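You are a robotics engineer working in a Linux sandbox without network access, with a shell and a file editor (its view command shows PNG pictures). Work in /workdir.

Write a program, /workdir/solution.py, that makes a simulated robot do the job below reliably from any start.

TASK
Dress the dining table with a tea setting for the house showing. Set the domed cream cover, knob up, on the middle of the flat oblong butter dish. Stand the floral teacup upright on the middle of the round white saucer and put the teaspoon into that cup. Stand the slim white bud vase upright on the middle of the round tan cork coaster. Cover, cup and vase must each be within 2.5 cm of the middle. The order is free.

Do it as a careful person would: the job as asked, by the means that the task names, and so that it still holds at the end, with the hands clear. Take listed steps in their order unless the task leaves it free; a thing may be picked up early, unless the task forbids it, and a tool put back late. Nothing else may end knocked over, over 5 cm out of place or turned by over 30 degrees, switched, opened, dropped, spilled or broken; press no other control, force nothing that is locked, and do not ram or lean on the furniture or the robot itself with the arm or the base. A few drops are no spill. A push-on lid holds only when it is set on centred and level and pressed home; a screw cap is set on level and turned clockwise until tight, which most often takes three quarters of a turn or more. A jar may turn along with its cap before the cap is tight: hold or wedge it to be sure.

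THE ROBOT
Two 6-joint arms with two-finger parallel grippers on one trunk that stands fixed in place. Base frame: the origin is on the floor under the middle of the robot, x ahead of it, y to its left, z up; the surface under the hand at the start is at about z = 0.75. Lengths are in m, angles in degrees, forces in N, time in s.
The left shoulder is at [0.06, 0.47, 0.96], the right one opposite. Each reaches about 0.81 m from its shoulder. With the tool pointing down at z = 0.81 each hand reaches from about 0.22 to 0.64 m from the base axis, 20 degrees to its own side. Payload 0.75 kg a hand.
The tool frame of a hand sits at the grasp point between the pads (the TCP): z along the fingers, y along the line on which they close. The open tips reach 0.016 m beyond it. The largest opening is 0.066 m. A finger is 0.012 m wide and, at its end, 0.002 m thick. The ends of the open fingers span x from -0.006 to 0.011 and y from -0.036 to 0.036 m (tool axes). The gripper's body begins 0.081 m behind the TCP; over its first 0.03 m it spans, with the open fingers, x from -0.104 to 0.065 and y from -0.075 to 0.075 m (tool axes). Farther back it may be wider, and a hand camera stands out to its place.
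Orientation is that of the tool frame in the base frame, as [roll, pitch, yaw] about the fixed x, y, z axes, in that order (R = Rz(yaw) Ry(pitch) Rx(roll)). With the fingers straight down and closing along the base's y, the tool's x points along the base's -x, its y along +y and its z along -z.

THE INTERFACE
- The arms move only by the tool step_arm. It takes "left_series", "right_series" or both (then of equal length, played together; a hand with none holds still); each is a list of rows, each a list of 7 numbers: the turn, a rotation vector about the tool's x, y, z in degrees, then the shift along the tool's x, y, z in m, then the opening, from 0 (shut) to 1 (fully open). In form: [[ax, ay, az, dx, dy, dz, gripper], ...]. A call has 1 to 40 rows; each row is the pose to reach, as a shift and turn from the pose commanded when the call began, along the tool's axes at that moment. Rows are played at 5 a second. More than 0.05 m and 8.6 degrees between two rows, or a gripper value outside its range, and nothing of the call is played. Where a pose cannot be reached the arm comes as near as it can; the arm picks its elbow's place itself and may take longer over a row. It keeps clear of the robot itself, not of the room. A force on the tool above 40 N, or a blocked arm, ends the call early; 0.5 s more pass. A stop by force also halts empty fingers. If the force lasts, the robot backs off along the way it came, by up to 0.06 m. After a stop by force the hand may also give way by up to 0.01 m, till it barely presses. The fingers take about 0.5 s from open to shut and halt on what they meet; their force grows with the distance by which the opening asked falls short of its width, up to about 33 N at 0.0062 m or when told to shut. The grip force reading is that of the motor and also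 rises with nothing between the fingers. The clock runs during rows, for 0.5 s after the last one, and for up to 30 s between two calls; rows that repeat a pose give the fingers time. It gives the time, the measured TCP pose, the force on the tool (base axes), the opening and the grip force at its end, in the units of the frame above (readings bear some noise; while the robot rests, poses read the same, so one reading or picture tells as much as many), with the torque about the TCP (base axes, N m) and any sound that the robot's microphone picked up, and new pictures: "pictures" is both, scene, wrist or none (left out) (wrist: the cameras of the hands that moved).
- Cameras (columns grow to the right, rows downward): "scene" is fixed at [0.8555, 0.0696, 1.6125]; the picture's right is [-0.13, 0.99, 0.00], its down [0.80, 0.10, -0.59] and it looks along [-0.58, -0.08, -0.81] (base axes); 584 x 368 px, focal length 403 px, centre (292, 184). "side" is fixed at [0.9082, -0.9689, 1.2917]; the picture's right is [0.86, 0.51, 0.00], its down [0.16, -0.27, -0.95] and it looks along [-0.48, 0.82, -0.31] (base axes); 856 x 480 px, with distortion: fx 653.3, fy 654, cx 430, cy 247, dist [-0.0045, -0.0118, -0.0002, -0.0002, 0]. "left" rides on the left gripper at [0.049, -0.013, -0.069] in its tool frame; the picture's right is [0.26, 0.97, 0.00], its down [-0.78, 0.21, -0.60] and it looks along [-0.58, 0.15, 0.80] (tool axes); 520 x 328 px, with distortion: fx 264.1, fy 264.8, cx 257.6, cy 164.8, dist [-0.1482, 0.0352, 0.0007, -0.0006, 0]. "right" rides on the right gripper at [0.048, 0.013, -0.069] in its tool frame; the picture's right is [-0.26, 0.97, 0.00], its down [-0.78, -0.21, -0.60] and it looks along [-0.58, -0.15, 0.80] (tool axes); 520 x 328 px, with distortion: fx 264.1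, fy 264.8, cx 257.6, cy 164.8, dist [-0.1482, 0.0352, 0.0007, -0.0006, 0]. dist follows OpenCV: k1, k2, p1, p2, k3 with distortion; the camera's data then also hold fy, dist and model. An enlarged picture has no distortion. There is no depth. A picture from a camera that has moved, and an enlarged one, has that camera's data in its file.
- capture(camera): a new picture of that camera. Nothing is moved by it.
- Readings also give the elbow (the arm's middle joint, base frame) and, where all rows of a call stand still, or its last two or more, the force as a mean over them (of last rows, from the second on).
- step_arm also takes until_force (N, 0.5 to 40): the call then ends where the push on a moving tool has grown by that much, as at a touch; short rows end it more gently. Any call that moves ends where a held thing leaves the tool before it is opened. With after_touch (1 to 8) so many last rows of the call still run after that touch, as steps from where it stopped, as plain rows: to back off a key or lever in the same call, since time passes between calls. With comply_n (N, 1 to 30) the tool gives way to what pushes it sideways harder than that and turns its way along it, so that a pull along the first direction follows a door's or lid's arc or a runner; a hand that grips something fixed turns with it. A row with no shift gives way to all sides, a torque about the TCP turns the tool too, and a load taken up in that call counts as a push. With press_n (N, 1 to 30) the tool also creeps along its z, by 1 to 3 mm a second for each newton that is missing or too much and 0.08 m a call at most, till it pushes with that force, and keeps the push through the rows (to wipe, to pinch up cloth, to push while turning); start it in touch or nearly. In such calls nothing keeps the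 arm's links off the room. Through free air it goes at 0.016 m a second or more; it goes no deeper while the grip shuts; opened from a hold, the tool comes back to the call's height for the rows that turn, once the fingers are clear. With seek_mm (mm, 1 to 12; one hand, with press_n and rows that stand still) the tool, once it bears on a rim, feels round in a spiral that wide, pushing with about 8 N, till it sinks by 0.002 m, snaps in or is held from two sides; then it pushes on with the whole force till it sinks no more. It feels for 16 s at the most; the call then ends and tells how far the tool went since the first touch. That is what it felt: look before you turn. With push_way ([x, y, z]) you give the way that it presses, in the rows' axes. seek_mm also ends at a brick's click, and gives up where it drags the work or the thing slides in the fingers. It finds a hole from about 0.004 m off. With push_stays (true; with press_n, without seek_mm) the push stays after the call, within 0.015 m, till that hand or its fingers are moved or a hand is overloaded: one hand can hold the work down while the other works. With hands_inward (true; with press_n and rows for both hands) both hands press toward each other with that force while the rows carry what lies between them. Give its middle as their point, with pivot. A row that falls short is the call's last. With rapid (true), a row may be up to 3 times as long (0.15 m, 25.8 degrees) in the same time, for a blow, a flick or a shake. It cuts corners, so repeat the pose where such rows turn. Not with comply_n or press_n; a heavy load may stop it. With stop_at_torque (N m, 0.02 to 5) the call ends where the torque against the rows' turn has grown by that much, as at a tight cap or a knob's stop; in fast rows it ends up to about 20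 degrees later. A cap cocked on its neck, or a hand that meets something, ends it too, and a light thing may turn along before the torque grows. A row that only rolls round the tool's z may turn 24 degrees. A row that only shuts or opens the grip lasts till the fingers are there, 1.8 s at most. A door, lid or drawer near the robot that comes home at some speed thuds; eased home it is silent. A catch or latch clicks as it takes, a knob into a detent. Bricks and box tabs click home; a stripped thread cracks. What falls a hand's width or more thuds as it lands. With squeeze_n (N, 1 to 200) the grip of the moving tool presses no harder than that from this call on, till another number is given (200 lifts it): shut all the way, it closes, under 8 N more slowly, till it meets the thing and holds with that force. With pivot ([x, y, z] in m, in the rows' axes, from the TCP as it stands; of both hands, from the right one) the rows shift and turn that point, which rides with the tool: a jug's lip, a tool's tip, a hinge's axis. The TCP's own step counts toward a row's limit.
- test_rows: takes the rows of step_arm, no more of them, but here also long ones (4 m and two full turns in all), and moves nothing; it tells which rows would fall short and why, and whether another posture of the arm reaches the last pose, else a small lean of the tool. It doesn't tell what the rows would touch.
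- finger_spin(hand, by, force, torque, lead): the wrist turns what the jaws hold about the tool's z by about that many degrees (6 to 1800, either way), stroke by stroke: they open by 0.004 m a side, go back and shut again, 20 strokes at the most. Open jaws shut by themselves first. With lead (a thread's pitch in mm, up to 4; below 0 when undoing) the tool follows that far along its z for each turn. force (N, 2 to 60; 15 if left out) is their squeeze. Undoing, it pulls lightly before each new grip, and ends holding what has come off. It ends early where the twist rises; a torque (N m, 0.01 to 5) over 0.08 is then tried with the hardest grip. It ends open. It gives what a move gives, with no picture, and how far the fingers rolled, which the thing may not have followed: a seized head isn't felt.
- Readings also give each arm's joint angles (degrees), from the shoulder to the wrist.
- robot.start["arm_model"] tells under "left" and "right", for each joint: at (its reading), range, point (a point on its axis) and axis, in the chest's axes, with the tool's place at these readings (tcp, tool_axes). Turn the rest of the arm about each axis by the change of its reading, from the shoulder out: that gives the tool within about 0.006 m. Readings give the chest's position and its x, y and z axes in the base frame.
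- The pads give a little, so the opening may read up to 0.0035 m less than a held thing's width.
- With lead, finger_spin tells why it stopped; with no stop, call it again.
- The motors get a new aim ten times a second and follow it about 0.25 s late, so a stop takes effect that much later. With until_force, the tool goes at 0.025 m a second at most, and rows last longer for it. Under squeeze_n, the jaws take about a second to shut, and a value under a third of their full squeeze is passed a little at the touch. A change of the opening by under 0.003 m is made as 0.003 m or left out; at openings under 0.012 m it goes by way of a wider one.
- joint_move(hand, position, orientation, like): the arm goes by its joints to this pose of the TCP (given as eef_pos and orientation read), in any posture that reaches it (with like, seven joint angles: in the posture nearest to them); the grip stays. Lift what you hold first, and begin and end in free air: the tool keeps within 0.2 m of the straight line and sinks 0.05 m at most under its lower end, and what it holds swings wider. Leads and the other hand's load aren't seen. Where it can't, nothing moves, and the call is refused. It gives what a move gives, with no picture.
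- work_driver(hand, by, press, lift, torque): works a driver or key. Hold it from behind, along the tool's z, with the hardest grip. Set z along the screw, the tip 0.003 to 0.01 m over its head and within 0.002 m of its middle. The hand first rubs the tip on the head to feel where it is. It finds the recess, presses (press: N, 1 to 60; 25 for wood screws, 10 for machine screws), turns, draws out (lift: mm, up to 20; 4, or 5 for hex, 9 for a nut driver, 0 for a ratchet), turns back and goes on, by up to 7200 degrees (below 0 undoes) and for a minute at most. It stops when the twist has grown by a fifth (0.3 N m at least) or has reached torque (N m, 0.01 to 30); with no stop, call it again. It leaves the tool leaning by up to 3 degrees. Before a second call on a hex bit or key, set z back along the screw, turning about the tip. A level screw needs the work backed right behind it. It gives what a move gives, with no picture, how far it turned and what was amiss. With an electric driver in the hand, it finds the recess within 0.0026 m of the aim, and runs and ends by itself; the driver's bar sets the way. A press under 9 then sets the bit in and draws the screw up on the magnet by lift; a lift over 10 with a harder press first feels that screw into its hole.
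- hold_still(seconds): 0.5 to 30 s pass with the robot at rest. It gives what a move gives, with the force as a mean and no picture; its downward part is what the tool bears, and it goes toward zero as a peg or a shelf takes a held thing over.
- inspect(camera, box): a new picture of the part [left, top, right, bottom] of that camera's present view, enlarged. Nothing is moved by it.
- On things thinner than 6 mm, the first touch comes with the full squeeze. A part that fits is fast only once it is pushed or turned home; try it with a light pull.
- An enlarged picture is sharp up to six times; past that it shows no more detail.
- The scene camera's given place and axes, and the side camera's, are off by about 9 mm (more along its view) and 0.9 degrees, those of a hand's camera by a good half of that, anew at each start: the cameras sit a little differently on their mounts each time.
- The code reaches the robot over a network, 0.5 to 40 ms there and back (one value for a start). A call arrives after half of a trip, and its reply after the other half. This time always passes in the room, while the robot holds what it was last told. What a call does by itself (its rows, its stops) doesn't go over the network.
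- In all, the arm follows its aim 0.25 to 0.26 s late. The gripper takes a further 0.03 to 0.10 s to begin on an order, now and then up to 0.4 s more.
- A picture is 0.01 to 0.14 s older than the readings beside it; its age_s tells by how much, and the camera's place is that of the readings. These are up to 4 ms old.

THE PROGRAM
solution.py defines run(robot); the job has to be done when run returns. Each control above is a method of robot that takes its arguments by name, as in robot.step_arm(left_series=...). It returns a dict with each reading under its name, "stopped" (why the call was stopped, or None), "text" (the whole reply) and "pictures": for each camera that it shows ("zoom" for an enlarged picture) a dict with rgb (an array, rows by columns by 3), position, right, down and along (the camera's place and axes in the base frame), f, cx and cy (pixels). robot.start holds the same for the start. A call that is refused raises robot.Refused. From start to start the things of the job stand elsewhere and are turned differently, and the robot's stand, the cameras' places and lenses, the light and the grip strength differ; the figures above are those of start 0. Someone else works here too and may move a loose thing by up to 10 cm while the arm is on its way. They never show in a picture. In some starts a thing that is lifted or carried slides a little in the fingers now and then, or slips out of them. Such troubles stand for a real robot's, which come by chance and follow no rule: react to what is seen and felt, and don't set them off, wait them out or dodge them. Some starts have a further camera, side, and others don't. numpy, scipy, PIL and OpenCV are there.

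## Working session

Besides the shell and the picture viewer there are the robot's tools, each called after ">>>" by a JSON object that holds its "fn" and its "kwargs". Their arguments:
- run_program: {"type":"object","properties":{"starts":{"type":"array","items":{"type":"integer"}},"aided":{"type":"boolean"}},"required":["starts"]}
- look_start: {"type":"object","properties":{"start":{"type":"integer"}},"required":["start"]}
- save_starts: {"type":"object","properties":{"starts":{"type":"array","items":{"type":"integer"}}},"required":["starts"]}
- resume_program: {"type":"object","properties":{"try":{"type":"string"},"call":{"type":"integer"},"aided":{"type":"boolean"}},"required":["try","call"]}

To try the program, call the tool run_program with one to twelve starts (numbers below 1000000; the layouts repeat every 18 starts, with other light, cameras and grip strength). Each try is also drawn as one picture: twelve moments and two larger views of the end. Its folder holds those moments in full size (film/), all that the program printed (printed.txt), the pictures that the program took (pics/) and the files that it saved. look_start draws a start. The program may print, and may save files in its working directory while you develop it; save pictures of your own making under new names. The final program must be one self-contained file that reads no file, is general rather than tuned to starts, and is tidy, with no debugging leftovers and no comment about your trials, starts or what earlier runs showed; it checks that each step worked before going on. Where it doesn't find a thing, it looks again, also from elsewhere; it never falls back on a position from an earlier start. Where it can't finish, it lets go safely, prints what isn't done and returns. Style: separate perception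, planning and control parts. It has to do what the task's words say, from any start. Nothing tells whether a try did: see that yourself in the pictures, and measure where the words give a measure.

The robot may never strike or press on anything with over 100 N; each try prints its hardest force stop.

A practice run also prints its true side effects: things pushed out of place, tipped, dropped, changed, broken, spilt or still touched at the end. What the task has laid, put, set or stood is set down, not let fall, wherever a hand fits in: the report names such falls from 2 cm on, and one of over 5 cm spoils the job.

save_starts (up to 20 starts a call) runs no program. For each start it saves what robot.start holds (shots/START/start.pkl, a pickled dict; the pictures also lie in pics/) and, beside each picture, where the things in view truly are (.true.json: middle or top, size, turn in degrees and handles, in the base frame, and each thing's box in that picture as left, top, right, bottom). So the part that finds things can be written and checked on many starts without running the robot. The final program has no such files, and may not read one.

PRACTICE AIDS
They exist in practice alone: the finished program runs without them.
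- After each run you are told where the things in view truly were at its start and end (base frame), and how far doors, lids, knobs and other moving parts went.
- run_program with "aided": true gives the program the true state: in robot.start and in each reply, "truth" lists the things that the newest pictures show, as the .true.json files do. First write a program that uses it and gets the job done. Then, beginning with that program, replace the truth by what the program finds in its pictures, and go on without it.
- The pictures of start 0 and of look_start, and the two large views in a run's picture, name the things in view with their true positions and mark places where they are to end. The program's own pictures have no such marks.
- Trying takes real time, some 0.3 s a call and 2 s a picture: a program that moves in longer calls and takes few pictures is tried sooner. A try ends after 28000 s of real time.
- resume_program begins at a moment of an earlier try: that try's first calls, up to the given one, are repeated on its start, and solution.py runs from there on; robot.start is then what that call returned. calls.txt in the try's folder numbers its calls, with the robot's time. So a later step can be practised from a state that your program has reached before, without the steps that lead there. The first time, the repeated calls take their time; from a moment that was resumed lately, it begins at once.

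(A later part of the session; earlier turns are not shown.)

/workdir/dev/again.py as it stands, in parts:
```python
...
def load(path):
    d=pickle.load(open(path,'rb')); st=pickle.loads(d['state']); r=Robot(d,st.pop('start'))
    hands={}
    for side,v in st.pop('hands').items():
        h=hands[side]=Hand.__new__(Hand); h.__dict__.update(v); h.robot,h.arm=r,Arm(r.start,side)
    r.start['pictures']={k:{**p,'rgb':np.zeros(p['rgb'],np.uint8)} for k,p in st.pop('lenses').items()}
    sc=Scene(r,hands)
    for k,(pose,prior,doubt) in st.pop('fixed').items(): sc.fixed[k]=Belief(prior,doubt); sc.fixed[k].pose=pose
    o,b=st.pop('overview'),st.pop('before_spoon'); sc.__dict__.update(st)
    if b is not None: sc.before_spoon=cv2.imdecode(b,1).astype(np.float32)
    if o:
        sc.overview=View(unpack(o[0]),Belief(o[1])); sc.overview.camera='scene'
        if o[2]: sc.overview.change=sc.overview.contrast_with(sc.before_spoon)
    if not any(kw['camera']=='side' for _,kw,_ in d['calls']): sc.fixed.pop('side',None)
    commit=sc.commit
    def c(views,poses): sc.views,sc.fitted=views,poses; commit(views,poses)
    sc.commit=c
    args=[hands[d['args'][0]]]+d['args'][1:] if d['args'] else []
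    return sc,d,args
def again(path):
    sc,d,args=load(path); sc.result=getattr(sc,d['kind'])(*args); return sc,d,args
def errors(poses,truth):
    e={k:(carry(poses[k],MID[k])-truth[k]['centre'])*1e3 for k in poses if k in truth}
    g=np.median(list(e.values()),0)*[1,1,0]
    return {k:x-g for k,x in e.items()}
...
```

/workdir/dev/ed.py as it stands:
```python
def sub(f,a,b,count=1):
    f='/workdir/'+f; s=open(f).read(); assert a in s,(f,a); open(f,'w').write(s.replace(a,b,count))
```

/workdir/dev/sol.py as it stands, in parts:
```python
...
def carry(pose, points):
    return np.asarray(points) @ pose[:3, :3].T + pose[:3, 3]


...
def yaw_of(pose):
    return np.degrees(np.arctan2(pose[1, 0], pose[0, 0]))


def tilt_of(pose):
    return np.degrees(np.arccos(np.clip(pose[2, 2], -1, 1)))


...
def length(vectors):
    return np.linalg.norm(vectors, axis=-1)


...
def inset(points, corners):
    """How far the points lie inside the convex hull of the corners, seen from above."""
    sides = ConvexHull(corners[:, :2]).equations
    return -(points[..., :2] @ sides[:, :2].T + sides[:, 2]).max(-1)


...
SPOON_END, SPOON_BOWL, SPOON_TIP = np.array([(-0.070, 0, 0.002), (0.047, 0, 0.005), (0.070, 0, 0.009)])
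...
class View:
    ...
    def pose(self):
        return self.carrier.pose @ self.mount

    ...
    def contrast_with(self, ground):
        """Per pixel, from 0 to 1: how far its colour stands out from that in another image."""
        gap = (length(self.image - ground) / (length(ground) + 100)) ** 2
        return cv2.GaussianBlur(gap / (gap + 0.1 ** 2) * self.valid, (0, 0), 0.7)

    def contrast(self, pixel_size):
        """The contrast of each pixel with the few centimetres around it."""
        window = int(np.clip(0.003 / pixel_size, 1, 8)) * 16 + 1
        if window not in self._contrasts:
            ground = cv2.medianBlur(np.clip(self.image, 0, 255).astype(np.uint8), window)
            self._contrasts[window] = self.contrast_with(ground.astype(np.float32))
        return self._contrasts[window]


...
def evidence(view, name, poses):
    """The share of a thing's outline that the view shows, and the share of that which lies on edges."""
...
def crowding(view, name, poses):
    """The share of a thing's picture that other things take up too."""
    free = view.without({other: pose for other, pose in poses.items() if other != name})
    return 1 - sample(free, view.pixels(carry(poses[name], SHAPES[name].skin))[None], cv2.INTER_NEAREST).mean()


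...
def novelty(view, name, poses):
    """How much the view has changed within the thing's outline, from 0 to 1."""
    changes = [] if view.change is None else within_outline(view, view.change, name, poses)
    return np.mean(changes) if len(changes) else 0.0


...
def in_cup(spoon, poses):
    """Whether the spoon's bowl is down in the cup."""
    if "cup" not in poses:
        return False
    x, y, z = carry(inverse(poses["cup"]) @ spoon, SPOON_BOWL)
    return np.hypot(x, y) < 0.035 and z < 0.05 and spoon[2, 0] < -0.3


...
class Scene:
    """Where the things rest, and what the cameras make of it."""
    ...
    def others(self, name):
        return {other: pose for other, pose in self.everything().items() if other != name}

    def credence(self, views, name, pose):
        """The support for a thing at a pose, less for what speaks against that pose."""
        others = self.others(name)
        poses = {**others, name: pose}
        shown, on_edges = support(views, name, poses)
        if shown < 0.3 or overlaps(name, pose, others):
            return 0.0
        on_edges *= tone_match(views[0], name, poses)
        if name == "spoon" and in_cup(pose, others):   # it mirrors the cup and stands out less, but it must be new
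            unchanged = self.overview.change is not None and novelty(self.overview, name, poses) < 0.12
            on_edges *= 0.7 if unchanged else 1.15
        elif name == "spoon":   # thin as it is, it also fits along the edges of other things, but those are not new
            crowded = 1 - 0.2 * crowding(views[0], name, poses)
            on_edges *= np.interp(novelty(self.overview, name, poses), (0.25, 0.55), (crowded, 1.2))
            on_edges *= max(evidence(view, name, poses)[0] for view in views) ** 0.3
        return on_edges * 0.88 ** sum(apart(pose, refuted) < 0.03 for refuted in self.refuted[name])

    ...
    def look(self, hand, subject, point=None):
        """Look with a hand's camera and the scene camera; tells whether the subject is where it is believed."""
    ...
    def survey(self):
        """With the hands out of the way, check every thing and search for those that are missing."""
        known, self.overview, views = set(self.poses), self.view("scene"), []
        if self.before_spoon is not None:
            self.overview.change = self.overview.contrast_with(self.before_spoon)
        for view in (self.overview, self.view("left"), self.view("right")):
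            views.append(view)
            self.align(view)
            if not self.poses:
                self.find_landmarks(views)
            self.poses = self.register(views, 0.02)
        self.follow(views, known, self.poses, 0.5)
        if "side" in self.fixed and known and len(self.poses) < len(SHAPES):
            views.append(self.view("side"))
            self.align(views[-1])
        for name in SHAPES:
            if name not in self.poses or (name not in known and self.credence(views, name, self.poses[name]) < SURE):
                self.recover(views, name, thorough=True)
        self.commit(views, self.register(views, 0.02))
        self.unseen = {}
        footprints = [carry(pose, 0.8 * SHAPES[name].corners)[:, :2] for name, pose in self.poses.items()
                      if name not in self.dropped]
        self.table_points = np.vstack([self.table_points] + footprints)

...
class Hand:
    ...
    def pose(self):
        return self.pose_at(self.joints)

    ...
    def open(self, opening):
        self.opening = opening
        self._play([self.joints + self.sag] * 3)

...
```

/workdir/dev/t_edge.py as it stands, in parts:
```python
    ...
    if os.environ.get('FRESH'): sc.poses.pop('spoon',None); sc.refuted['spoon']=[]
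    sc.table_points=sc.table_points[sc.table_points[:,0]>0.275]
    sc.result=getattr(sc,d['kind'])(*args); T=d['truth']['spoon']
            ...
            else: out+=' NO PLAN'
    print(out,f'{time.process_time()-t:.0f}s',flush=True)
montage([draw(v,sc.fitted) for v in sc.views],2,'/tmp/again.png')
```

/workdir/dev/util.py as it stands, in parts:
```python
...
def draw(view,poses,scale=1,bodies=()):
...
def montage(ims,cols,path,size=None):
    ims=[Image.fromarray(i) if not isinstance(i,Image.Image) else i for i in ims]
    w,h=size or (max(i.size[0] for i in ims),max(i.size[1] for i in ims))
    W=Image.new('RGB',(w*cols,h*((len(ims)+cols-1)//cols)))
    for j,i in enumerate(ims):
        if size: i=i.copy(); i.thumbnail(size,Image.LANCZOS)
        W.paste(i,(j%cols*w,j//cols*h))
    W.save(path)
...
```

```bash
cd /workdir && grep -B8 -A3 'STOPPED' runs/045_start5/log.txt | cut -c1-260; echo ...; grep -A400 'DROPPED spoon' runs/045_start5/log.txt | grep -v 'reach miss\|corr' | cut -c1-170 | uniq -f2 | head -90
```

```text
[123 226s] pick_up ok cpu 2.2
[124 228s] MOVED cover [0.477, 0.123, 0.787] -> [0.474, 0.121, 0.797] yaw 60.0 60.0 tilt 0
[125 230s] MOVED cover [0.474, 0.121, 0.797] -> [0.476, 0.121, 0.805] yaw 60.0 60.0 tilt 1
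[125 230s] reach miss [ 0.8  2.1  7.2  0.4 -0.4  0.1] cpu 0.0
[127 230s] LOOK 21 dis:97/- sau:96/- vas:85/- coa:94/- cup:62/89 spo:67/- cov:69/98
[127 230s]     right corr [ 0.1 -0.4 -0.2 -0.1  0.2  0. ] w 21.8 grip [-0.6 -1.3  0.5] [-0.8  0.3  0.7] tilt 1.1
[127 230s]     err [-0.4  5.5 -0. ] cov[-0.4 -1.9 -0. ]t1
[127 230s] safest_path heights 3 3 3 4 4 4 4 4 4 4 4 4 4 4 4 3 3 cpu 1.3
[128 234s] STOPPED stopped in row 3 (right hand): the force on the tool passed its limit at 40 N (the readings are from after the stop); the commanded pose is now the measured one | time: 233.8 left_eef_pos: [0.3015, 0.4545, 1.084] left_orientation: [178.2, 7.
[128 234s] SETBACK in bring the right arm did not finish a move: stopped in row 3 (right hand): the force on the tool passed its limit at 40 N (the readings are from after the stop); the commanded pose is now the measured one
[129 236s] shut width 21.8 z 846.1 tips 79.6 sag [0.  0.8 0.  0.  0.  0. ] cpu 0.0
[131 236s] LOOK 22 dis:97/- sau:95/- vas:84/- coa:95/- cup:61/76 spo:68/- cov:67/99
...
[215 367s] DROPPED spoon at 0.29175877588006377 -0.07297623378579328 21.848166885987432
[216 368s] MOVED spoon [0.29, -0.082, 0.792] -> [0.294, -0.094, 0.757] yaw 20.0 16.0 tilt 18
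[216 368s] open width 32.0 z 800.7 cpu 0.0
[216 368s] deliver ok cpu 2.2
[224 382s] find spoon spots 4 -> [289. -87. 748.] 0.75 cpu 17.1
[224 382s] LOOK 39 dis:91/93/96/87 sau:90/97/95/94 vas:85/93/94/89 coa:93/86/97/85 cov:79/85/65/91 cup:75/82/81/86 spo:63/-/60/68
[224 382s]     err [ 0.5  6.1 -0. ] spo[-7.   0.3 -2.3]t18
[224 382s] plan spoon right goal [296.  39. 810.] tilt 55 q [49. 26. 54. 57. 75. 63.] cpu 0.2
[232 413s] find spoon spots 4 -> [ 232. -160.  745.] 0.66 cpu 6.1
[232 413s] LOOK 40 dis:94/98 sau:89/90 vas:85/- coa:94/91 cov:79/90 cup:77/81 spo:70/12
[232 413s]     err [ 0.8  5.6 -0. ] spo[-63.3 -72.9  -5.1]t18
[232 413s] SETBACK in pick_up the table has changed on the way to the spoon
[239 430s] find spoon spots 4 -> [289. -86. 739.] 0.75 cpu 7.2
[239 430s] LOOK 41 dis:94/92/97 sau:91/97/95 vas:86/93/91 coa:94/84/98 cov:79/87/75 cup:76/80/85 spo:71/-/32
[239 430s]     err [ 0.8  6.3 -0. ] spo[-63.4 -74.9  -5.1]t18
[239 430s] plan spoon none cpu 0.2
[239 430s] plan vase right goal [ 313. -286.  756.] tilt 0 q [ 36.  77. 111.  -2.  56.   2.] cpu 0.1
[243 450s] LOOK 42 dis:96/94 sau:91/- vas:86/95 coa:94/- cov:80/65 cup:76/- spo:70/-
[243 450s]     err [ 0.9  6.5 -0. ] sau[ 1.  -2.6 -1.2] spo[-63.4 -75.1  -5.1]t18
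[248 455s] LOOK 43 dis:96/94 sau:91/- vas:87/98 coa:94/- cov:79/61 cup:77/- spo:70/-
[248 455s]     err [ 1.   6.7 -0. ] sau[ 0.9 -2.7 -1.2] spo[-63.5 -75.3  -5.1]t18
[255 464s] LOOK 44 dis:97/97 sau:90/- vas:85/96 coa:94/- cov:79/86 cup:76/- spo:71/-
[255 464s]     err [ 0.9  7.  -0. ] sau[ 1.  -3.1 -1.2] spo[-63.5 -75.6  -5.1]t18
[258 470s] shut width 28.5 z 879.9 tips 113.8 sag [-0.3  0.6 -0.6 -0.8  0.8  0.2] cpu 0.0
[258 470s] pick_up ok cpu 2.2
[259 472s] MOVED vase [0.519, -0.273, 0.825] -> [0.518, -0.275, 0.861] yaw 120.0 120.0 tilt 1
[261 472s] LOOK 45 dis:97/99 sau:91/- coa:94/- cov:79/- cup:76/- spo:70/- vas:80/94
[261 472s]     err [ 0.8  7.1 -0. ] sau[ 1.1 -3.1 -1.2] spo[-63.3 -75.7  -5.1]t18 vas[-0.2  0.4 -0.5]t1
[261 472s] safest_path heights 4 4 4 4 4 4 4 4 4 4 4 4 4 4 4 cpu 0.7
[264 480s] LOOK 46 dis:-/97 sau:-/- coa:87/97 cov:-/62 cup:90/- spo:62/- vas:96/92
[264 480s]     err [ 1.5  5.6 -0. ] cov[-3.  -0.8  0.8] spo[-62.3 -78.6  -4.7]t18 vas[ 0.   0.7 -1.1]t1
[268 484s] LOOK 47 dis:-/96 sau:-/- coa:85/97 cov:-/71 cup:87/- spo:64/- vas:92/93
[268 484s]     err [ 1.5  5.7 -0. ] cov[-3.  -0.8  0.7] spo[-62.5 -79.9  -4.7]t18
[268 484s] bring ok cpu 2.8
[271 490s] open width 65.9 z 884.9 cpu 0.0
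[273 490s] LOOK 48 dis:-/97 sau:-/- coa:85/95 cov:-/63 cup:87/- spo:64/20 vas:89/94
[273 490s]     err [ 1.8  5.8 -0. ] cov[-6.8 -3.2 -0.6] spo[-62.8 -84.5  -5.3]t18
[273 490s] set_down ok cpu 1.0
[273 490s] deliver ok cpu 4.7
[280 501s] find spoon spots 4 -> [297. -87. 750.] 0.74 cpu 7.7
[280 501s] LOOK 49 dis:95/93/99 sau:90/98/95 coa:84/82/96 cov:77/87/72 cup:76/82/83 spo:69/-/31 vas:81/81/91
[280 501s]     err [1.5 6.5 0. ] cov[-2.6  2.   0.6] spo[-65.  -86.7  -5.8]t18
[280 501s] plan spoon none cpu 0.2
[280 501s] plan spoon none cpu 2.3
[280 501s] plan spoon none cpu 2.6
[289 524s] find spoon spots 4 -> [ 231. -171.  743.] 0.71 cpu 9.0
[289 524s] LOOK 50 dis:96/-/95 sau:91/89/96 coa:79/-/96 cov:78/-/88 cup:76/81/76 spo:71/-/- vas:82/-/89
[289 524s]     err [ 1.6  5.8 -0. ] spo[-65.1 -86.   -5.8]t18
[289 524s] plan spoon none cpu 0.2
[289 524s] plan spoon none cpu 2.5
[289 524s] plan spoon none cpu 2.4
[298 551s] find spoon spots 4 -> [ 234. -171.  746.] 0.60 cpu 7.8
[298 551s] LOOK 51 dis:96/94/95 sau:90/-/76 coa:79/90/- cov:78/88/86 cup:79/-/82 spo:68/-/33 vas:82/91/-
[298 551s]     err [1.6 5.9 0. ] spo[-66.7 -82.6  -6.4]t18
[298 551s] plan spoon none cpu 0.2
[298 551s] plan spoon none cpu 2.1
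[298 551s] plan spoon none cpu 1.9
[306 575s] find spoon spots 4 -> [289. -88. 746.] 0.61 cpu 6.0
[306 575s] LOOK 52 dis:97/-/97 sau:92/91/98 coa:87/-/97 cov:78/-/70 cup:76/79/67 spo:68/-/- vas:79/-/81
[306 575s]     err [ 1.4  6.3 -0. ] spo[-66.4 -86.6  -6.7]t18
[306 575s] plan spoon none cpu 0.2
[306 575s] plan spoon none cpu 2.3
[306 575s] plan spoon none cpu 2.4
[315 596s] find spoon spots 4 -> [289. -86. 744.] 0.60 cpu 6.8
[315 596s] LOOK 53 dis:95/96/95 sau:95/97/92 coa:85/73/97 cov:78/90/85 cup:73/85/79 spo:67/-/- vas:81/85/79
[315 596s]     err [ 1.8  6.7 -0. ] spo[-66.9 -86.8  -6.9]t18
```

```bash
cd /workdir/dev && export OMP_NUM_THREADS=1 && python3 - <<'EOF'
from util import *
montage([Image.open(f'../runs/045_start5/look{n}.jpg') for n in (39,40,41)],1,'/tmp/m.png')
EOF
V=1 python3 t_edge.py ../runs/045_start5/state{39,40,41,49}.pkl
```

```text
     find 4 (array([289., -87., 748.]), 19, 4) 0.75 15s
s/045_start5/state39.pkl survey true yaw 16.0 tilt 18 -> [-7.   0.3 -2.3] yaw 19 tilt 2 ev [0.64, 0.0, 0.61, 0.68] plan (15, 15, False) right grasp x -24 tilt 8 open 0.032  19s
     find 4 (array([ 232., -160.,  745.]), -75, 8) 0.66 5s
s/045_start5/state40.pkl look true yaw 16.0 tilt 18 -> [-63.3 -72.9  -5.1] yaw -74 tilt 7 ev [0.7, 0.12] 7s
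     find 4 (array([289., -86., 739.]), 16, 17) 0.75 7s
s/045_start5/state41.pkl survey true yaw 16.0 tilt 18 -> [-63.4 -74.9  -5.1] yaw -75 tilt 7 ev [0.71, 0.0, 0.32] NO PLAN 28s
     find 4 (array([297., -87., 750.]), 14, 0) 0.74 6s
s/045_start5/state49.pkl survey true yaw 16.0 tilt 18 -> [-65.  -86.7  -5.8] yaw -72 tilt 9 ev [0.7, 0.0, 0.31] NO PLAN 14s
```

View /tmp/m.png

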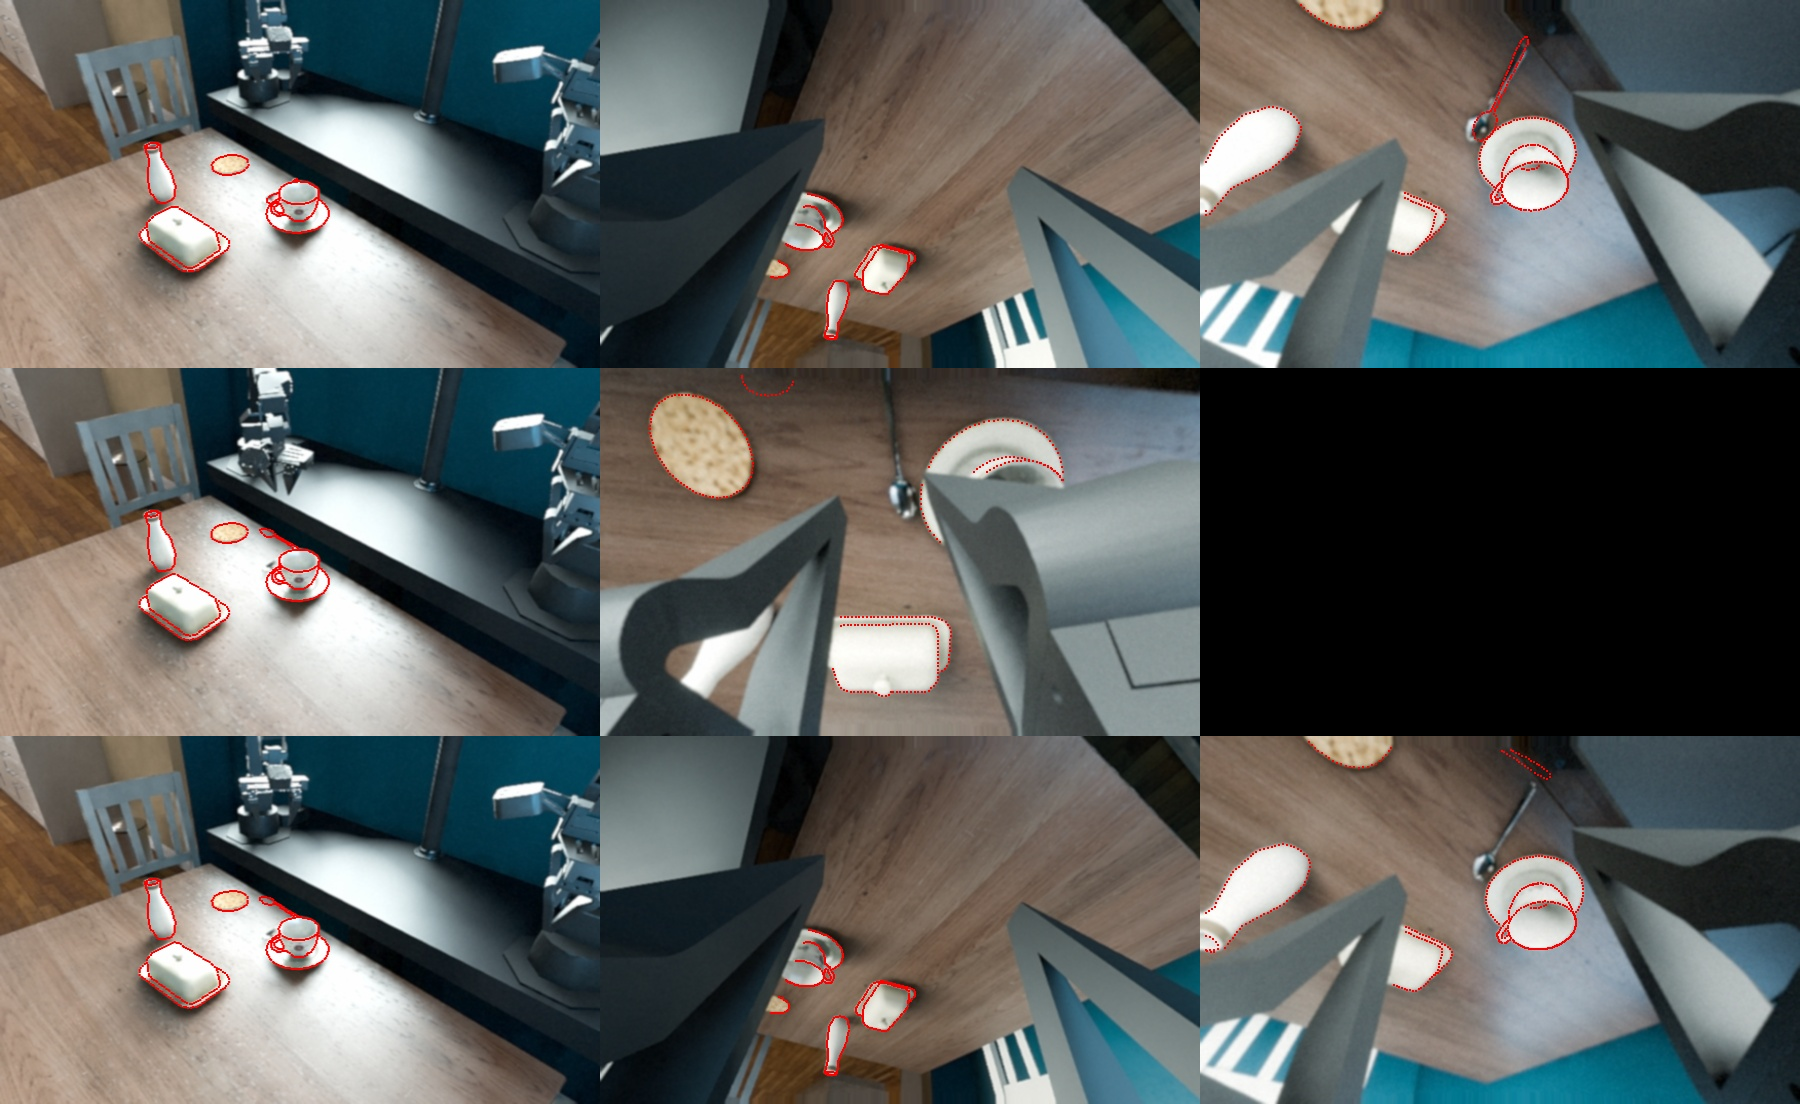

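```bash
cd /workdir && export OMP_NUM_THREADS=1 && mkdir -p /tmp/old && cp /tmp/solution_final1.py /tmp/old/sol.py && for f in util again t_edge; do sed 's#/workdir/dev#/tmp/old#' dev/$f.py > /tmp/old/$f.py; done && (cd /tmp/old && echo OLD && V=1 python3 t_edge.py /workdir/runs/045_start5/state{39,40}.pkl)
cat > /tmp/e.py <<'EOF'
import sys; sys.path.insert(0,'/workdir/dev')
from ed import sub
sub('src/25_scene.py','''        elif name == "spoon":   # thin as it is, it also fits along the edges of other things, but those are not new
            crowded = 1 - 0.2 * crowding(views[0], name, poses)
            on_edges *= np.interp(novelty(self.overview, name, poses), (0.25, 0.55), (crowded, 1.2))
''','''        elif name == "spoon":   # thin as it is, it also fits the edges of things and table, but those are not new
            far_out = name in self.handled and inset(carry(pose, SPOON_BOWL), self.table_points) < -0.025
            doubt = max(crowding(views[0], name, poses), far_out)
            on_edges *= np.interp(novelty(self.overview, name, poses), (0.25, 0.55), (1 - 0.2 * doubt, 1.2))
''')
EOF
python3 /tmp/e.py && python3 dev/build.py x_debug && cd dev && sed -i 's/^    sc.table_points=sc.table_points\[sc.table_points\[:,0\]>0.275\]/    if "043_" in p or "031_" in p: sc.table_points=sc.table_points[sc.table_points[:,0]>0.275]/' t_edge.py && echo NEW && V=1 python3 t_edge.py ../runs/045_start5/state{39,40}.pkl && V=1 FRESH=1 python3 t_edge.py ../runs/045_start5/state{41,49,51}.pkl ../runs/043_start227/state09.pkl
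```

```text
OLD
     find 4 (array([290., -85., 751.]), 17, 14) 0.73 13s
s/045_start5/state39.pkl survey true yaw 16.0 tilt 18 -> [-4.5  1.3  0.3] yaw 18 tilt 16 ev [0.53, 0.0, 0.59, 0.68] plan (15, 15, False) right grasp x -24 tilt 18 open 0.018  16s
     find 4 (array([ 238., -157.,  750.]), -82, 0) 0.65 4s
s/045_start5/state40.pkl look true yaw 16.0 tilt 18 -> [-7.3 -0.6 -2.1] yaw 20 tilt 2 ev [0.62, 0.44] 5s
NEW
     find 4 (array([289., -87., 748.]), 19, 4) 0.75 15s
s/045_start5/state39.pkl survey true yaw 16.0 tilt 18 -> [-7.   0.3 -2.3] yaw 19 tilt 2 ev [0.64, 0.0, 0.61, 0.68] plan (15, 15, False) right grasp x -24 tilt 8 open 0.032  18s
     find 4 (array([ 232., -160.,  745.]), -75, 8) 0.66 5s
s/045_start5/state40.pkl look true yaw 16.0 tilt 18 -> [-63.3 -72.9  -5.1] yaw -74 tilt 7 ev [0.7, 0.12] 7s
     find 4 (array([288., -87., 744.]), 17, 11) 0.75 7s
s/045_start5/state41.pkl survey true yaw 16.0 tilt 18 -> [-7.2  0.  -6.3] yaw 17 tilt 12 ev [0.77, 0.0, 0.61] plan (7, 7, True) right grasp x 17 tilt 12 open 0.032 via 13s
     find 4 (array([297., -87., 750.]), 14, 0) 0.74 7s
s/045_start5/state49.pkl survey true yaw 16.0 tilt 18 -> [ 1.4  1.  -0.2] yaw 14 tilt 0 ev [0.5, 0.0, 0.76] plan (15, 15, False) right grasp x -36 tilt 10 open 0.032  9s
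     find 4 (array([ 235., -174.,  746.]), -75, 7) 0.62 7s
     find 4 (array([ 232., -274.,  744.]), -70, 11) 0.64 4s
     find 45 (array([ 235., -171.,  746.]), -76, 6) 0.60 45s
     find 4 (array([331.,  53., 805.]), -100, 56) 0.90 4s
s/045_start5/state51.pkl survey true yaw 16.0 tilt 18 -> [ 35.  134.6  52.2] yaw -99 tilt 57 ev [0.74, 0.0, 0.0] 62s
     find 4 (array([285., -56., 745.]), -8, 9) 0.74 16s
043_start227/state09.pkl survey true yaw -7.0 tilt 19 -> [ 0.4 -0.  -0.5] yaw -8 tilt 8 ev [0.42, 0.88, 0.81, 0.48] plan (7, 7, True) right grasp x 17 tilt 12 open 0.018 via 23s
```

```bash
cd /workdir/dev && export OMP_NUM_THREADS=1 && cat > /tmp/c.py <<'EOF'
import sys; sys.path.insert(0,'/workdir/dev')
from again import *
_c=Scene.credence; seen=set()
def c(self,views,name,pose):
    r=_c(self,views,name,pose)
    if name=='spoon' and r>0.58:
        P={**self.others(name),name:pose}; key=tuple(np.round(pose[:3,3]*100))
        if key not in seen:
            seen.add(key); print('   ',np.round(pose[:3,3]*1e3),round(yaw_of(pose)),round(tilt_of(pose)),'cred %.2f'%r,'nov %.2f'%novelty(self.overview,name,P),'inset %.0f'%(inset(carry(pose,SPOON_BOWL),self.table_points)*1e3),[(round(s,2),round(e,2)) for s,e in [evidence(v,name,P) for v in views]])
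    return r
Scene.credence=c
sc,d,args=load('../runs/045_start5/state40.pkl'); print(sc.look(*args)); seen.clear()
sc,d,args=load('../runs/045_start5/state51.pkl'); sc.poses.pop('spoon'); sc.survey(); print('made zooms',sc.robot.made)
montage([draw(v,sc.fitted) for v in sc.views]+[np.dstack([(sc.overview.change*255).astype(np.uint8)]*3)],2,'/tmp/m.png')
EOF
python3 /tmp/c.py
```

```text
    [ 235. -159.  750.] -81 0 cred 0.65 nov 0.53 inset -29 [(np.float64(0.92), 0.66), (np.float64(0.18), 0.11)]
    [ 225. -164.  740.] -67 14 cred 0.66 nov 0.57 inset -28 [(np.float64(0.81), 0.7), (np.float64(0.2), 0.1)]
    [ 239. -189.  765.] 89 176 cred 0.61 nov 0.55 inset -31 [(1.0, 0.55), (np.float64(0.17), 0.28)]
    [301. -80. 765.] 12 162 cred 0.60 nov 0.65 inset 77 [(np.float64(0.44), 0.57), (np.float64(0.95), 0.47)]
    [ 237. -157.  750.] -82 0 cred 0.64 nov 0.54 inset -28 [(np.float64(0.84), 0.64), (np.float64(0.2), 0.16), (np.float64(0.87), 0.58)]
    [ 239. -189.  765.] 88 176 cred 0.60 nov 0.56 inset -31 [(1.0, 0.54), (np.float64(0.17), 0.28), (1.0, 0.49)]
True
    [ 237. -175.  750.] -80 0 cred 0.60 nov 0.60 inset -26 [(1.0, 0.62), (0.0, 0.0), (np.float64(0.79), 0.35)]
    [ 235. -174.  746.] -75 7 cred 0.62 nov 0.58 inset -25 [(np.float64(0.92), 0.63), (0.0, 0.0), (np.float64(0.87), 0.34), (np.float64(0.91), 0.61)]
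    [ 233. -270.  745.] -74 8 cred 0.61 nov 0.52 inset -32 [(np.float64(0.91), 0.47), (np.float64(0.91), 0.66), (0.0, 0.0), (np.float64(0.1), 0.14)]
    [ 232. -274.  744.] -70 11 cred 0.64 nov 0.54 inset -31 [(np.float64(0.89), 0.51), (np.float64(0.9), 0.64), (0.0, 0.0), (0.0, 0.0), (np.float64(0.89), 0.52)]
    [ 235. -171.  750.] -79 0 cred 0.59 nov 0.57 inset -27 [(1.0, 0.65), (0.0, 0.0), (np.float64(0.81), 0.31)]
    [332.  51. 807.] -99 53 cred 0.76 nov 0.15 inset 55 [(np.float64(0.36), 0.72), (np.float64(0.38), 0.6), (0.0, 0.0), (0.0, 0.0)]
made zooms 6
```

View /tmp/m.png

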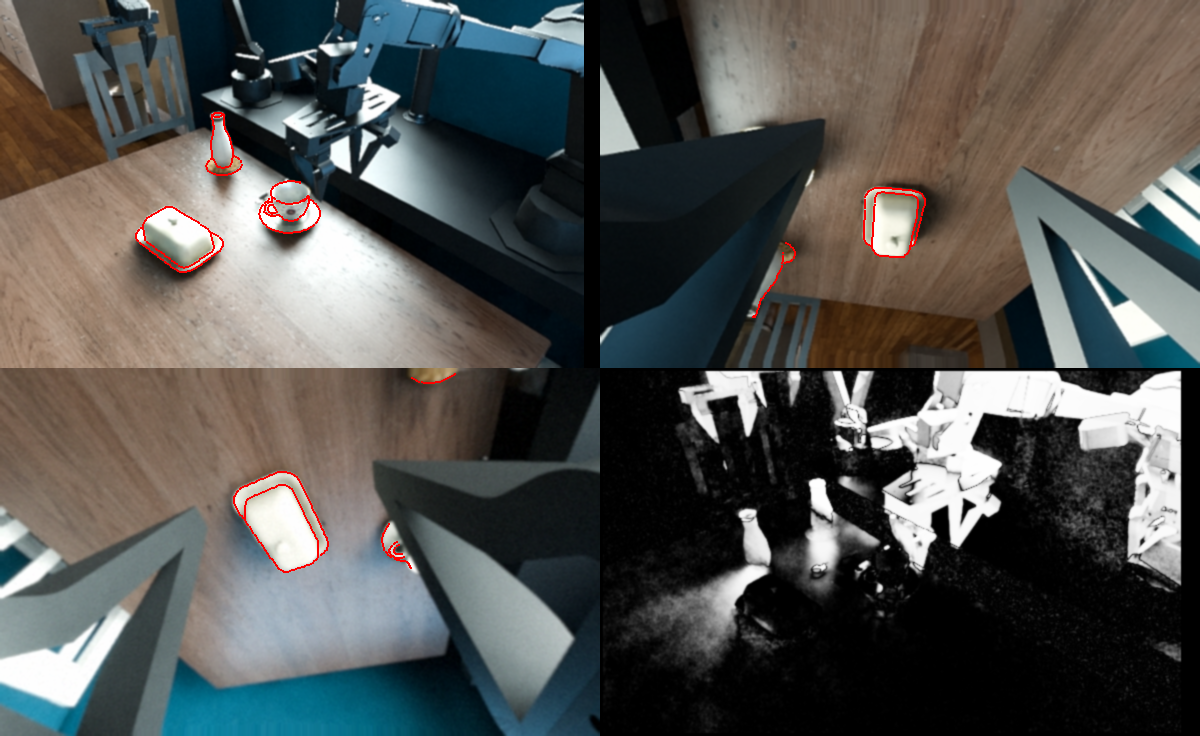

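```bash
cd /workdir && export OMP_NUM_THREADS=1 && cat > /tmp/e.py <<'EOF'
import sys; sys.path.insert(0,'/workdir/dev')
from ed import sub
sub('src/20_perception.py','''    def contrast(self, pixel_size):''','''    def note_change(self, earlier):
        """Keep what is new since an earlier image, but for broad changes such as the arms' shadows."""
        growth = np.clip(self.image - earlier + 128.5, 0, 255).astype(np.uint8)
        self.change = self.contrast_with(earlier + cv2.medianBlur(growth, 25) - 128)

    def contrast(self, pixel_size):''')
sub('src/25_scene.py','self.overview.change = self.overview.contrast_with(self.before_spoon)','self.overview.note_change(self.before_spoon)')
sub('src/25_scene.py','''            far_out = name in self.handled and inset(carry(pose, SPOON_BOWL), self.table_points) < -0.025
''','''            far_out = name in self.handled and inset(carry(pose, SPOON_BOWL), self.table_points) < -0.015
''')
sub('dev/again.py','if o[2]: sc.overview.change=sc.overview.contrast_with(sc.before_spoon)','''if o[2] and hasattr(View,'note_change'): sc.overview.note_change(sc.before_spoon)
        elif o[2]: sc.overview.change=sc.overview.contrast_with(sc.before_spoon)''')
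EOF
python3 /tmp/e.py && python3 dev/build.py x_debug && cd dev && cat > t_list.py <<'EOF'
import pickle,glob,numpy as np,sys,collections
from sol import *
lost,cup=[],[]
for run in sorted(glob.glob('/workdir/runs/*')):
    n=0
    for p in sorted(glob.glob(run+'/state*.pkl')):
        try: d=pickle.load(open(p,'rb'))
        except Exception: continue
        if d['kind']!='survey' or 'spoon' not in d['truth']: continue
        st=pickle.loads(d['state'])
        if 'spoon' not in st['handled'] or st.get('before_spoon') is None: continue
        z=d['truth']['spoon']['centre'][2]
        if 'spoon' not in st['poses']:
            n+=1
            if n<=(3 if z>0.74 else 1): lost.append((p,z))
        elif in_cup(st['poses']['spoon'],st['poses']) and run+'x' not in cup: cup.append(run+'x'); cup.append(p)
cup=[c for c in cup if c.endswith('pkl')]
print(len(lost),collections.Counter('floor' if z<0.74 else 'cup' if z>0.79 else 'table' for _,z in lost),len(cup))
open('/tmp/lost.txt','w').write('\n'.join(p for p,_ in lost)+'\n'); open('/tmp/cup.txt','w').write('\n'.join(cup)+'\n')
EOF
time python3 t_list.py
cat > t_lost.py <<'EOF'
from again import *
for p in open(sys.argv[1]).read().split():
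    t=time.process_time(); sc,d,args=load(p); T=d['truth']['spoon']
    if '043_' in p or '031_start16' in p: sc.table_points=sc.table_points[sc.table_points[:,0]>0.275]
    if os.environ.get('FRESH'): sc.poses.pop('spoon',None)
    try: sc.survey()
    except Exception as e: print(p[14:],'ERR',repr(e)); continue
    out=f"{p[14:-4]} z {T['centre'][2]:.3f} t {T.get('tilt',0):3d} |"
    if 'spoon' in sc.poses:
        P=sc.poses['spoon']; e=errors(sc.poses,d['truth'])['spoon']
        out+=f" {'ok' if length(e)<15 else 'WRONG'} {length(e):.0f} dz {e[2]:.0f} t {tilt_of(P):.0f} c {sc.credence(sc.views,'spoon',P):.2f} n {novelty(sc.overview,'spoon',sc.poses):.2f}"
    else: out+=' none'
    print(out,f'{time.process_time()-t:.0f}s',flush=True)
EOF
for f in util again t_lost; do sed 's#/workdir/dev#/tmp/old#' $f.py > /tmp/old/$f.py; done
```

```text
98 Counter({'table': 87, 'floor': 6, 'cup': 5}) 100
real	0m37.104s
user	0m2.387s
sys	0m4.736s
```

```bash
cd /workdir/dev && export OMP_NUM_THREADS=1 && (cd /tmp/old && python3 t_lost.py /tmp/lost.txt > /tmp/lost_old.txt 2>&1) & cd /workdir/dev && OMP_NUM_THREADS=1 python3 t_lost.py /tmp/lost.txt > /tmp/lost_new.txt 2>&1; wait
```

```text
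Still running in the background as job /tmp/bash_jobs.1000/ad505f192e09 (pid 18222).
```

```bash
sleep 570; wc -l /tmp/lost_*.txt
```

```text
  64 /tmp/lost_new.txt
  61 /tmp/lost_old.txt
 125 total
```

```bash
for i in $(seq 56); do [ -f /tmp/bash_jobs.1000/ad505f192e09/rc ] && break; sleep 10; done; wc -l /tmp/lost_*.txt; for f in old new; do echo $f $(awk '{k=($3<0.74?"floor":$3>0.79?"cup":"table"); print k"_"$7}' /tmp/lost_$f.txt | sort | uniq -c); done; paste -d' ' /tmp/lost_old.txt <(cut -d'|' -f2 /tmp/lost_new.txt | sed 's/^/||/') | awk '{split($0,a,"\\|\\|"); split(a[2],b," "); if ($7!="ok" || b[1]!="ok" || ($8-b[2])^2>9) print}'
```

```text
   93 /tmp/lost_new.txt
   89 /tmp/lost_old.txt
  182 total
old 5 cup_ok 1 floor_none 2 table_WRONG 8 table_none 73 table_ok
new 5 cup_ok 3 floor_none 1 table_WRONG 4 table_none 80 table_ok
022_start3/state25 z 0.752 t   7 | none 90s || ok 4 dz -0 t 8 c 0.69 n 0.52 98s
022_start3/state29 z 0.752 t   7 | none 94s || none 101s
022_start3/state37 z 0.752 t   7 | none 91s || none 97s
025_start33/state37 z 0.757 t   0 | ok 5 dz 5 t 19 c 0.65 n 0.65 67s || ok 1 dz 0 t 1 c 0.80 n 0.67 17s
029_start5/state30 z 0.756 t  18 | WRONG 205 dz 2 t 175 c 0.56 n 0.01 89s || none 94s
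029_start5/state42 z 0.756 t  18 | none 90s || none 95s
029_start5/state43 z 0.756 t  18 | WRONG 148 dz 1 t 0 c 0.72 n 0.54 91s || WRONG 290 dz -5 t 9 c 0.71 n 0.01 96s
031_start16/state35 z 0.754 t  10 | none 93s || ok 3 dz -2 t 9 c 0.74 n 0.69 74s
031_start16/state43 z 0.754 t  10 | none 92s || ok 1 dz -0 t 6 c 0.74 n 0.70 19s
031_start3/state30 z 0.008 t 176 | none 93s || none 99s
043_start227/state01 z 0.752 t  19 | ok 6 dz 5 t 0 c 0.68 n 0.53 93s || ok 1 dz 1 t 7 c 0.73 n 0.58 19s
043_start227/state17 z 0.752 t  19 | none 92s || ok 2 dz -0 t 9 c 0.67 n 0.59 20s
043_start227/state18 z 0.752 t  19 | none 93s || ok 2 dz -2 t 10 c 0.61 n 0.56 102s
 || ok 2 dz 1 t 7 c 0.70 n 0.55 21s
 || ok 4 dz -3 t 20 c 0.67 n 0.59 98s
 || none 94s
 || none 95s
```

```bash
cd /workdir; ls; ls src dev | head -80; tail -12 /tmp/lost_new.txt; echo; tail -12 /tmp/lost_old.txt; cat /tmp/bash_jobs.*/ad505f192e09*/rc 2>/dev/null
```

```text
dev
pics
runs
shots
solution.py
src
start0
dev:
again.py
build.py
core.py
ed.py
errmodel.py
finger.pkl
fitfinger.py
fitshape.py
fitshape2.py
handerr.pkl
handerr.py
mk_resume.py
par0.pkl
par1.pkl
rect.py
replay.py
show.py
sol.py
t_carries.py
t_drops.py
t_edge.py
t_first.py
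t_handle.py
t_held.py
t_land.py
t_list.py
t_looks.py
t_lost.py
t_plan.py
t_ring.py
t_search.py
t_spoon.py
t_spoon2.py
t_spoon_survey.py
t_survey.py
t_tip.py
t_tone.py
t_why.py
util.py
x_bowl.py
x_collect.py
x_debug.py
x_drop.py
x_edge.py
x_force.py
x_probe.py
x_resume.py
x_stop.py

src:
00_head.py
10_shapes.py
20_perception.py
25_scene.py
30_kinematics.py
35_planning.py
40_control.py
50_task.py
043_start227/state01 z 0.752 t  19 | ok 1 dz 1 t 7 c 0.73 n 0.58 19s
043_start227/state17 z 0.752 t  19 | ok 2 dz -0 t 9 c 0.67 n 0.59 20s
043_start227/state18 z 0.752 t  19 | ok 2 dz -2 t 10 c 0.61 n 0.56 102s
044_start227/state01 z 0.752 t   9 | ok 2 dz 1 t 7 c 0.70 n 0.55 21s
045_start106/state25 z 0.749 t  12 | ok 4 dz -3 t 20 c 0.67 n 0.59 98s
045_start11/state22 z 0.007 t  18 | none 94s
045_start14/state25 z 0.099 t  66 | none 95s
045_start16/state22 z 0.751 t  16 | ok 1 dz -1 t 10 c 0.71 n 0.52 19s
045_start29/state22 z 0.008 t 176 | none 93s
045_start47/state27 z 0.007 t  18 | none 89s
045_start5/state39 z 0.757 t  18 | ok 1 dz -1 t 2 c 0.77 n 0.52 18s
045_start52/state22 z 0.007 t  13 | none 93s

043_start227/state01 z 0.752 t  19 | ok 6 dz 5 t 0 c 0.68 n 0.53 93s
043_start227/state17 z 0.752 t  19 | none 92s
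043_start227/state18 z 0.752 t  19 | none 93s
044_start227/state01 z 0.752 t   9 | none 92s
045_start106/state25 z 0.749 t  12 | none 88s
045_start11/state22 z 0.007 t  18 | none 86s
045_start14/state25 z 0.099 t  66 | none 88s
045_start16/state22 z 0.751 t  16 | none 86s
045_start29/state22 z 0.008 t 176 | none 87s
045_start47/state27 z 0.007 t  18 | none 84s
045_start5/state39 z 0.757 t  18 | ok 5 dz 0 t 16 c 0.74 n 0.56 16s
045_start52/state22 z 0.007 t  13 | none 75s
0
```

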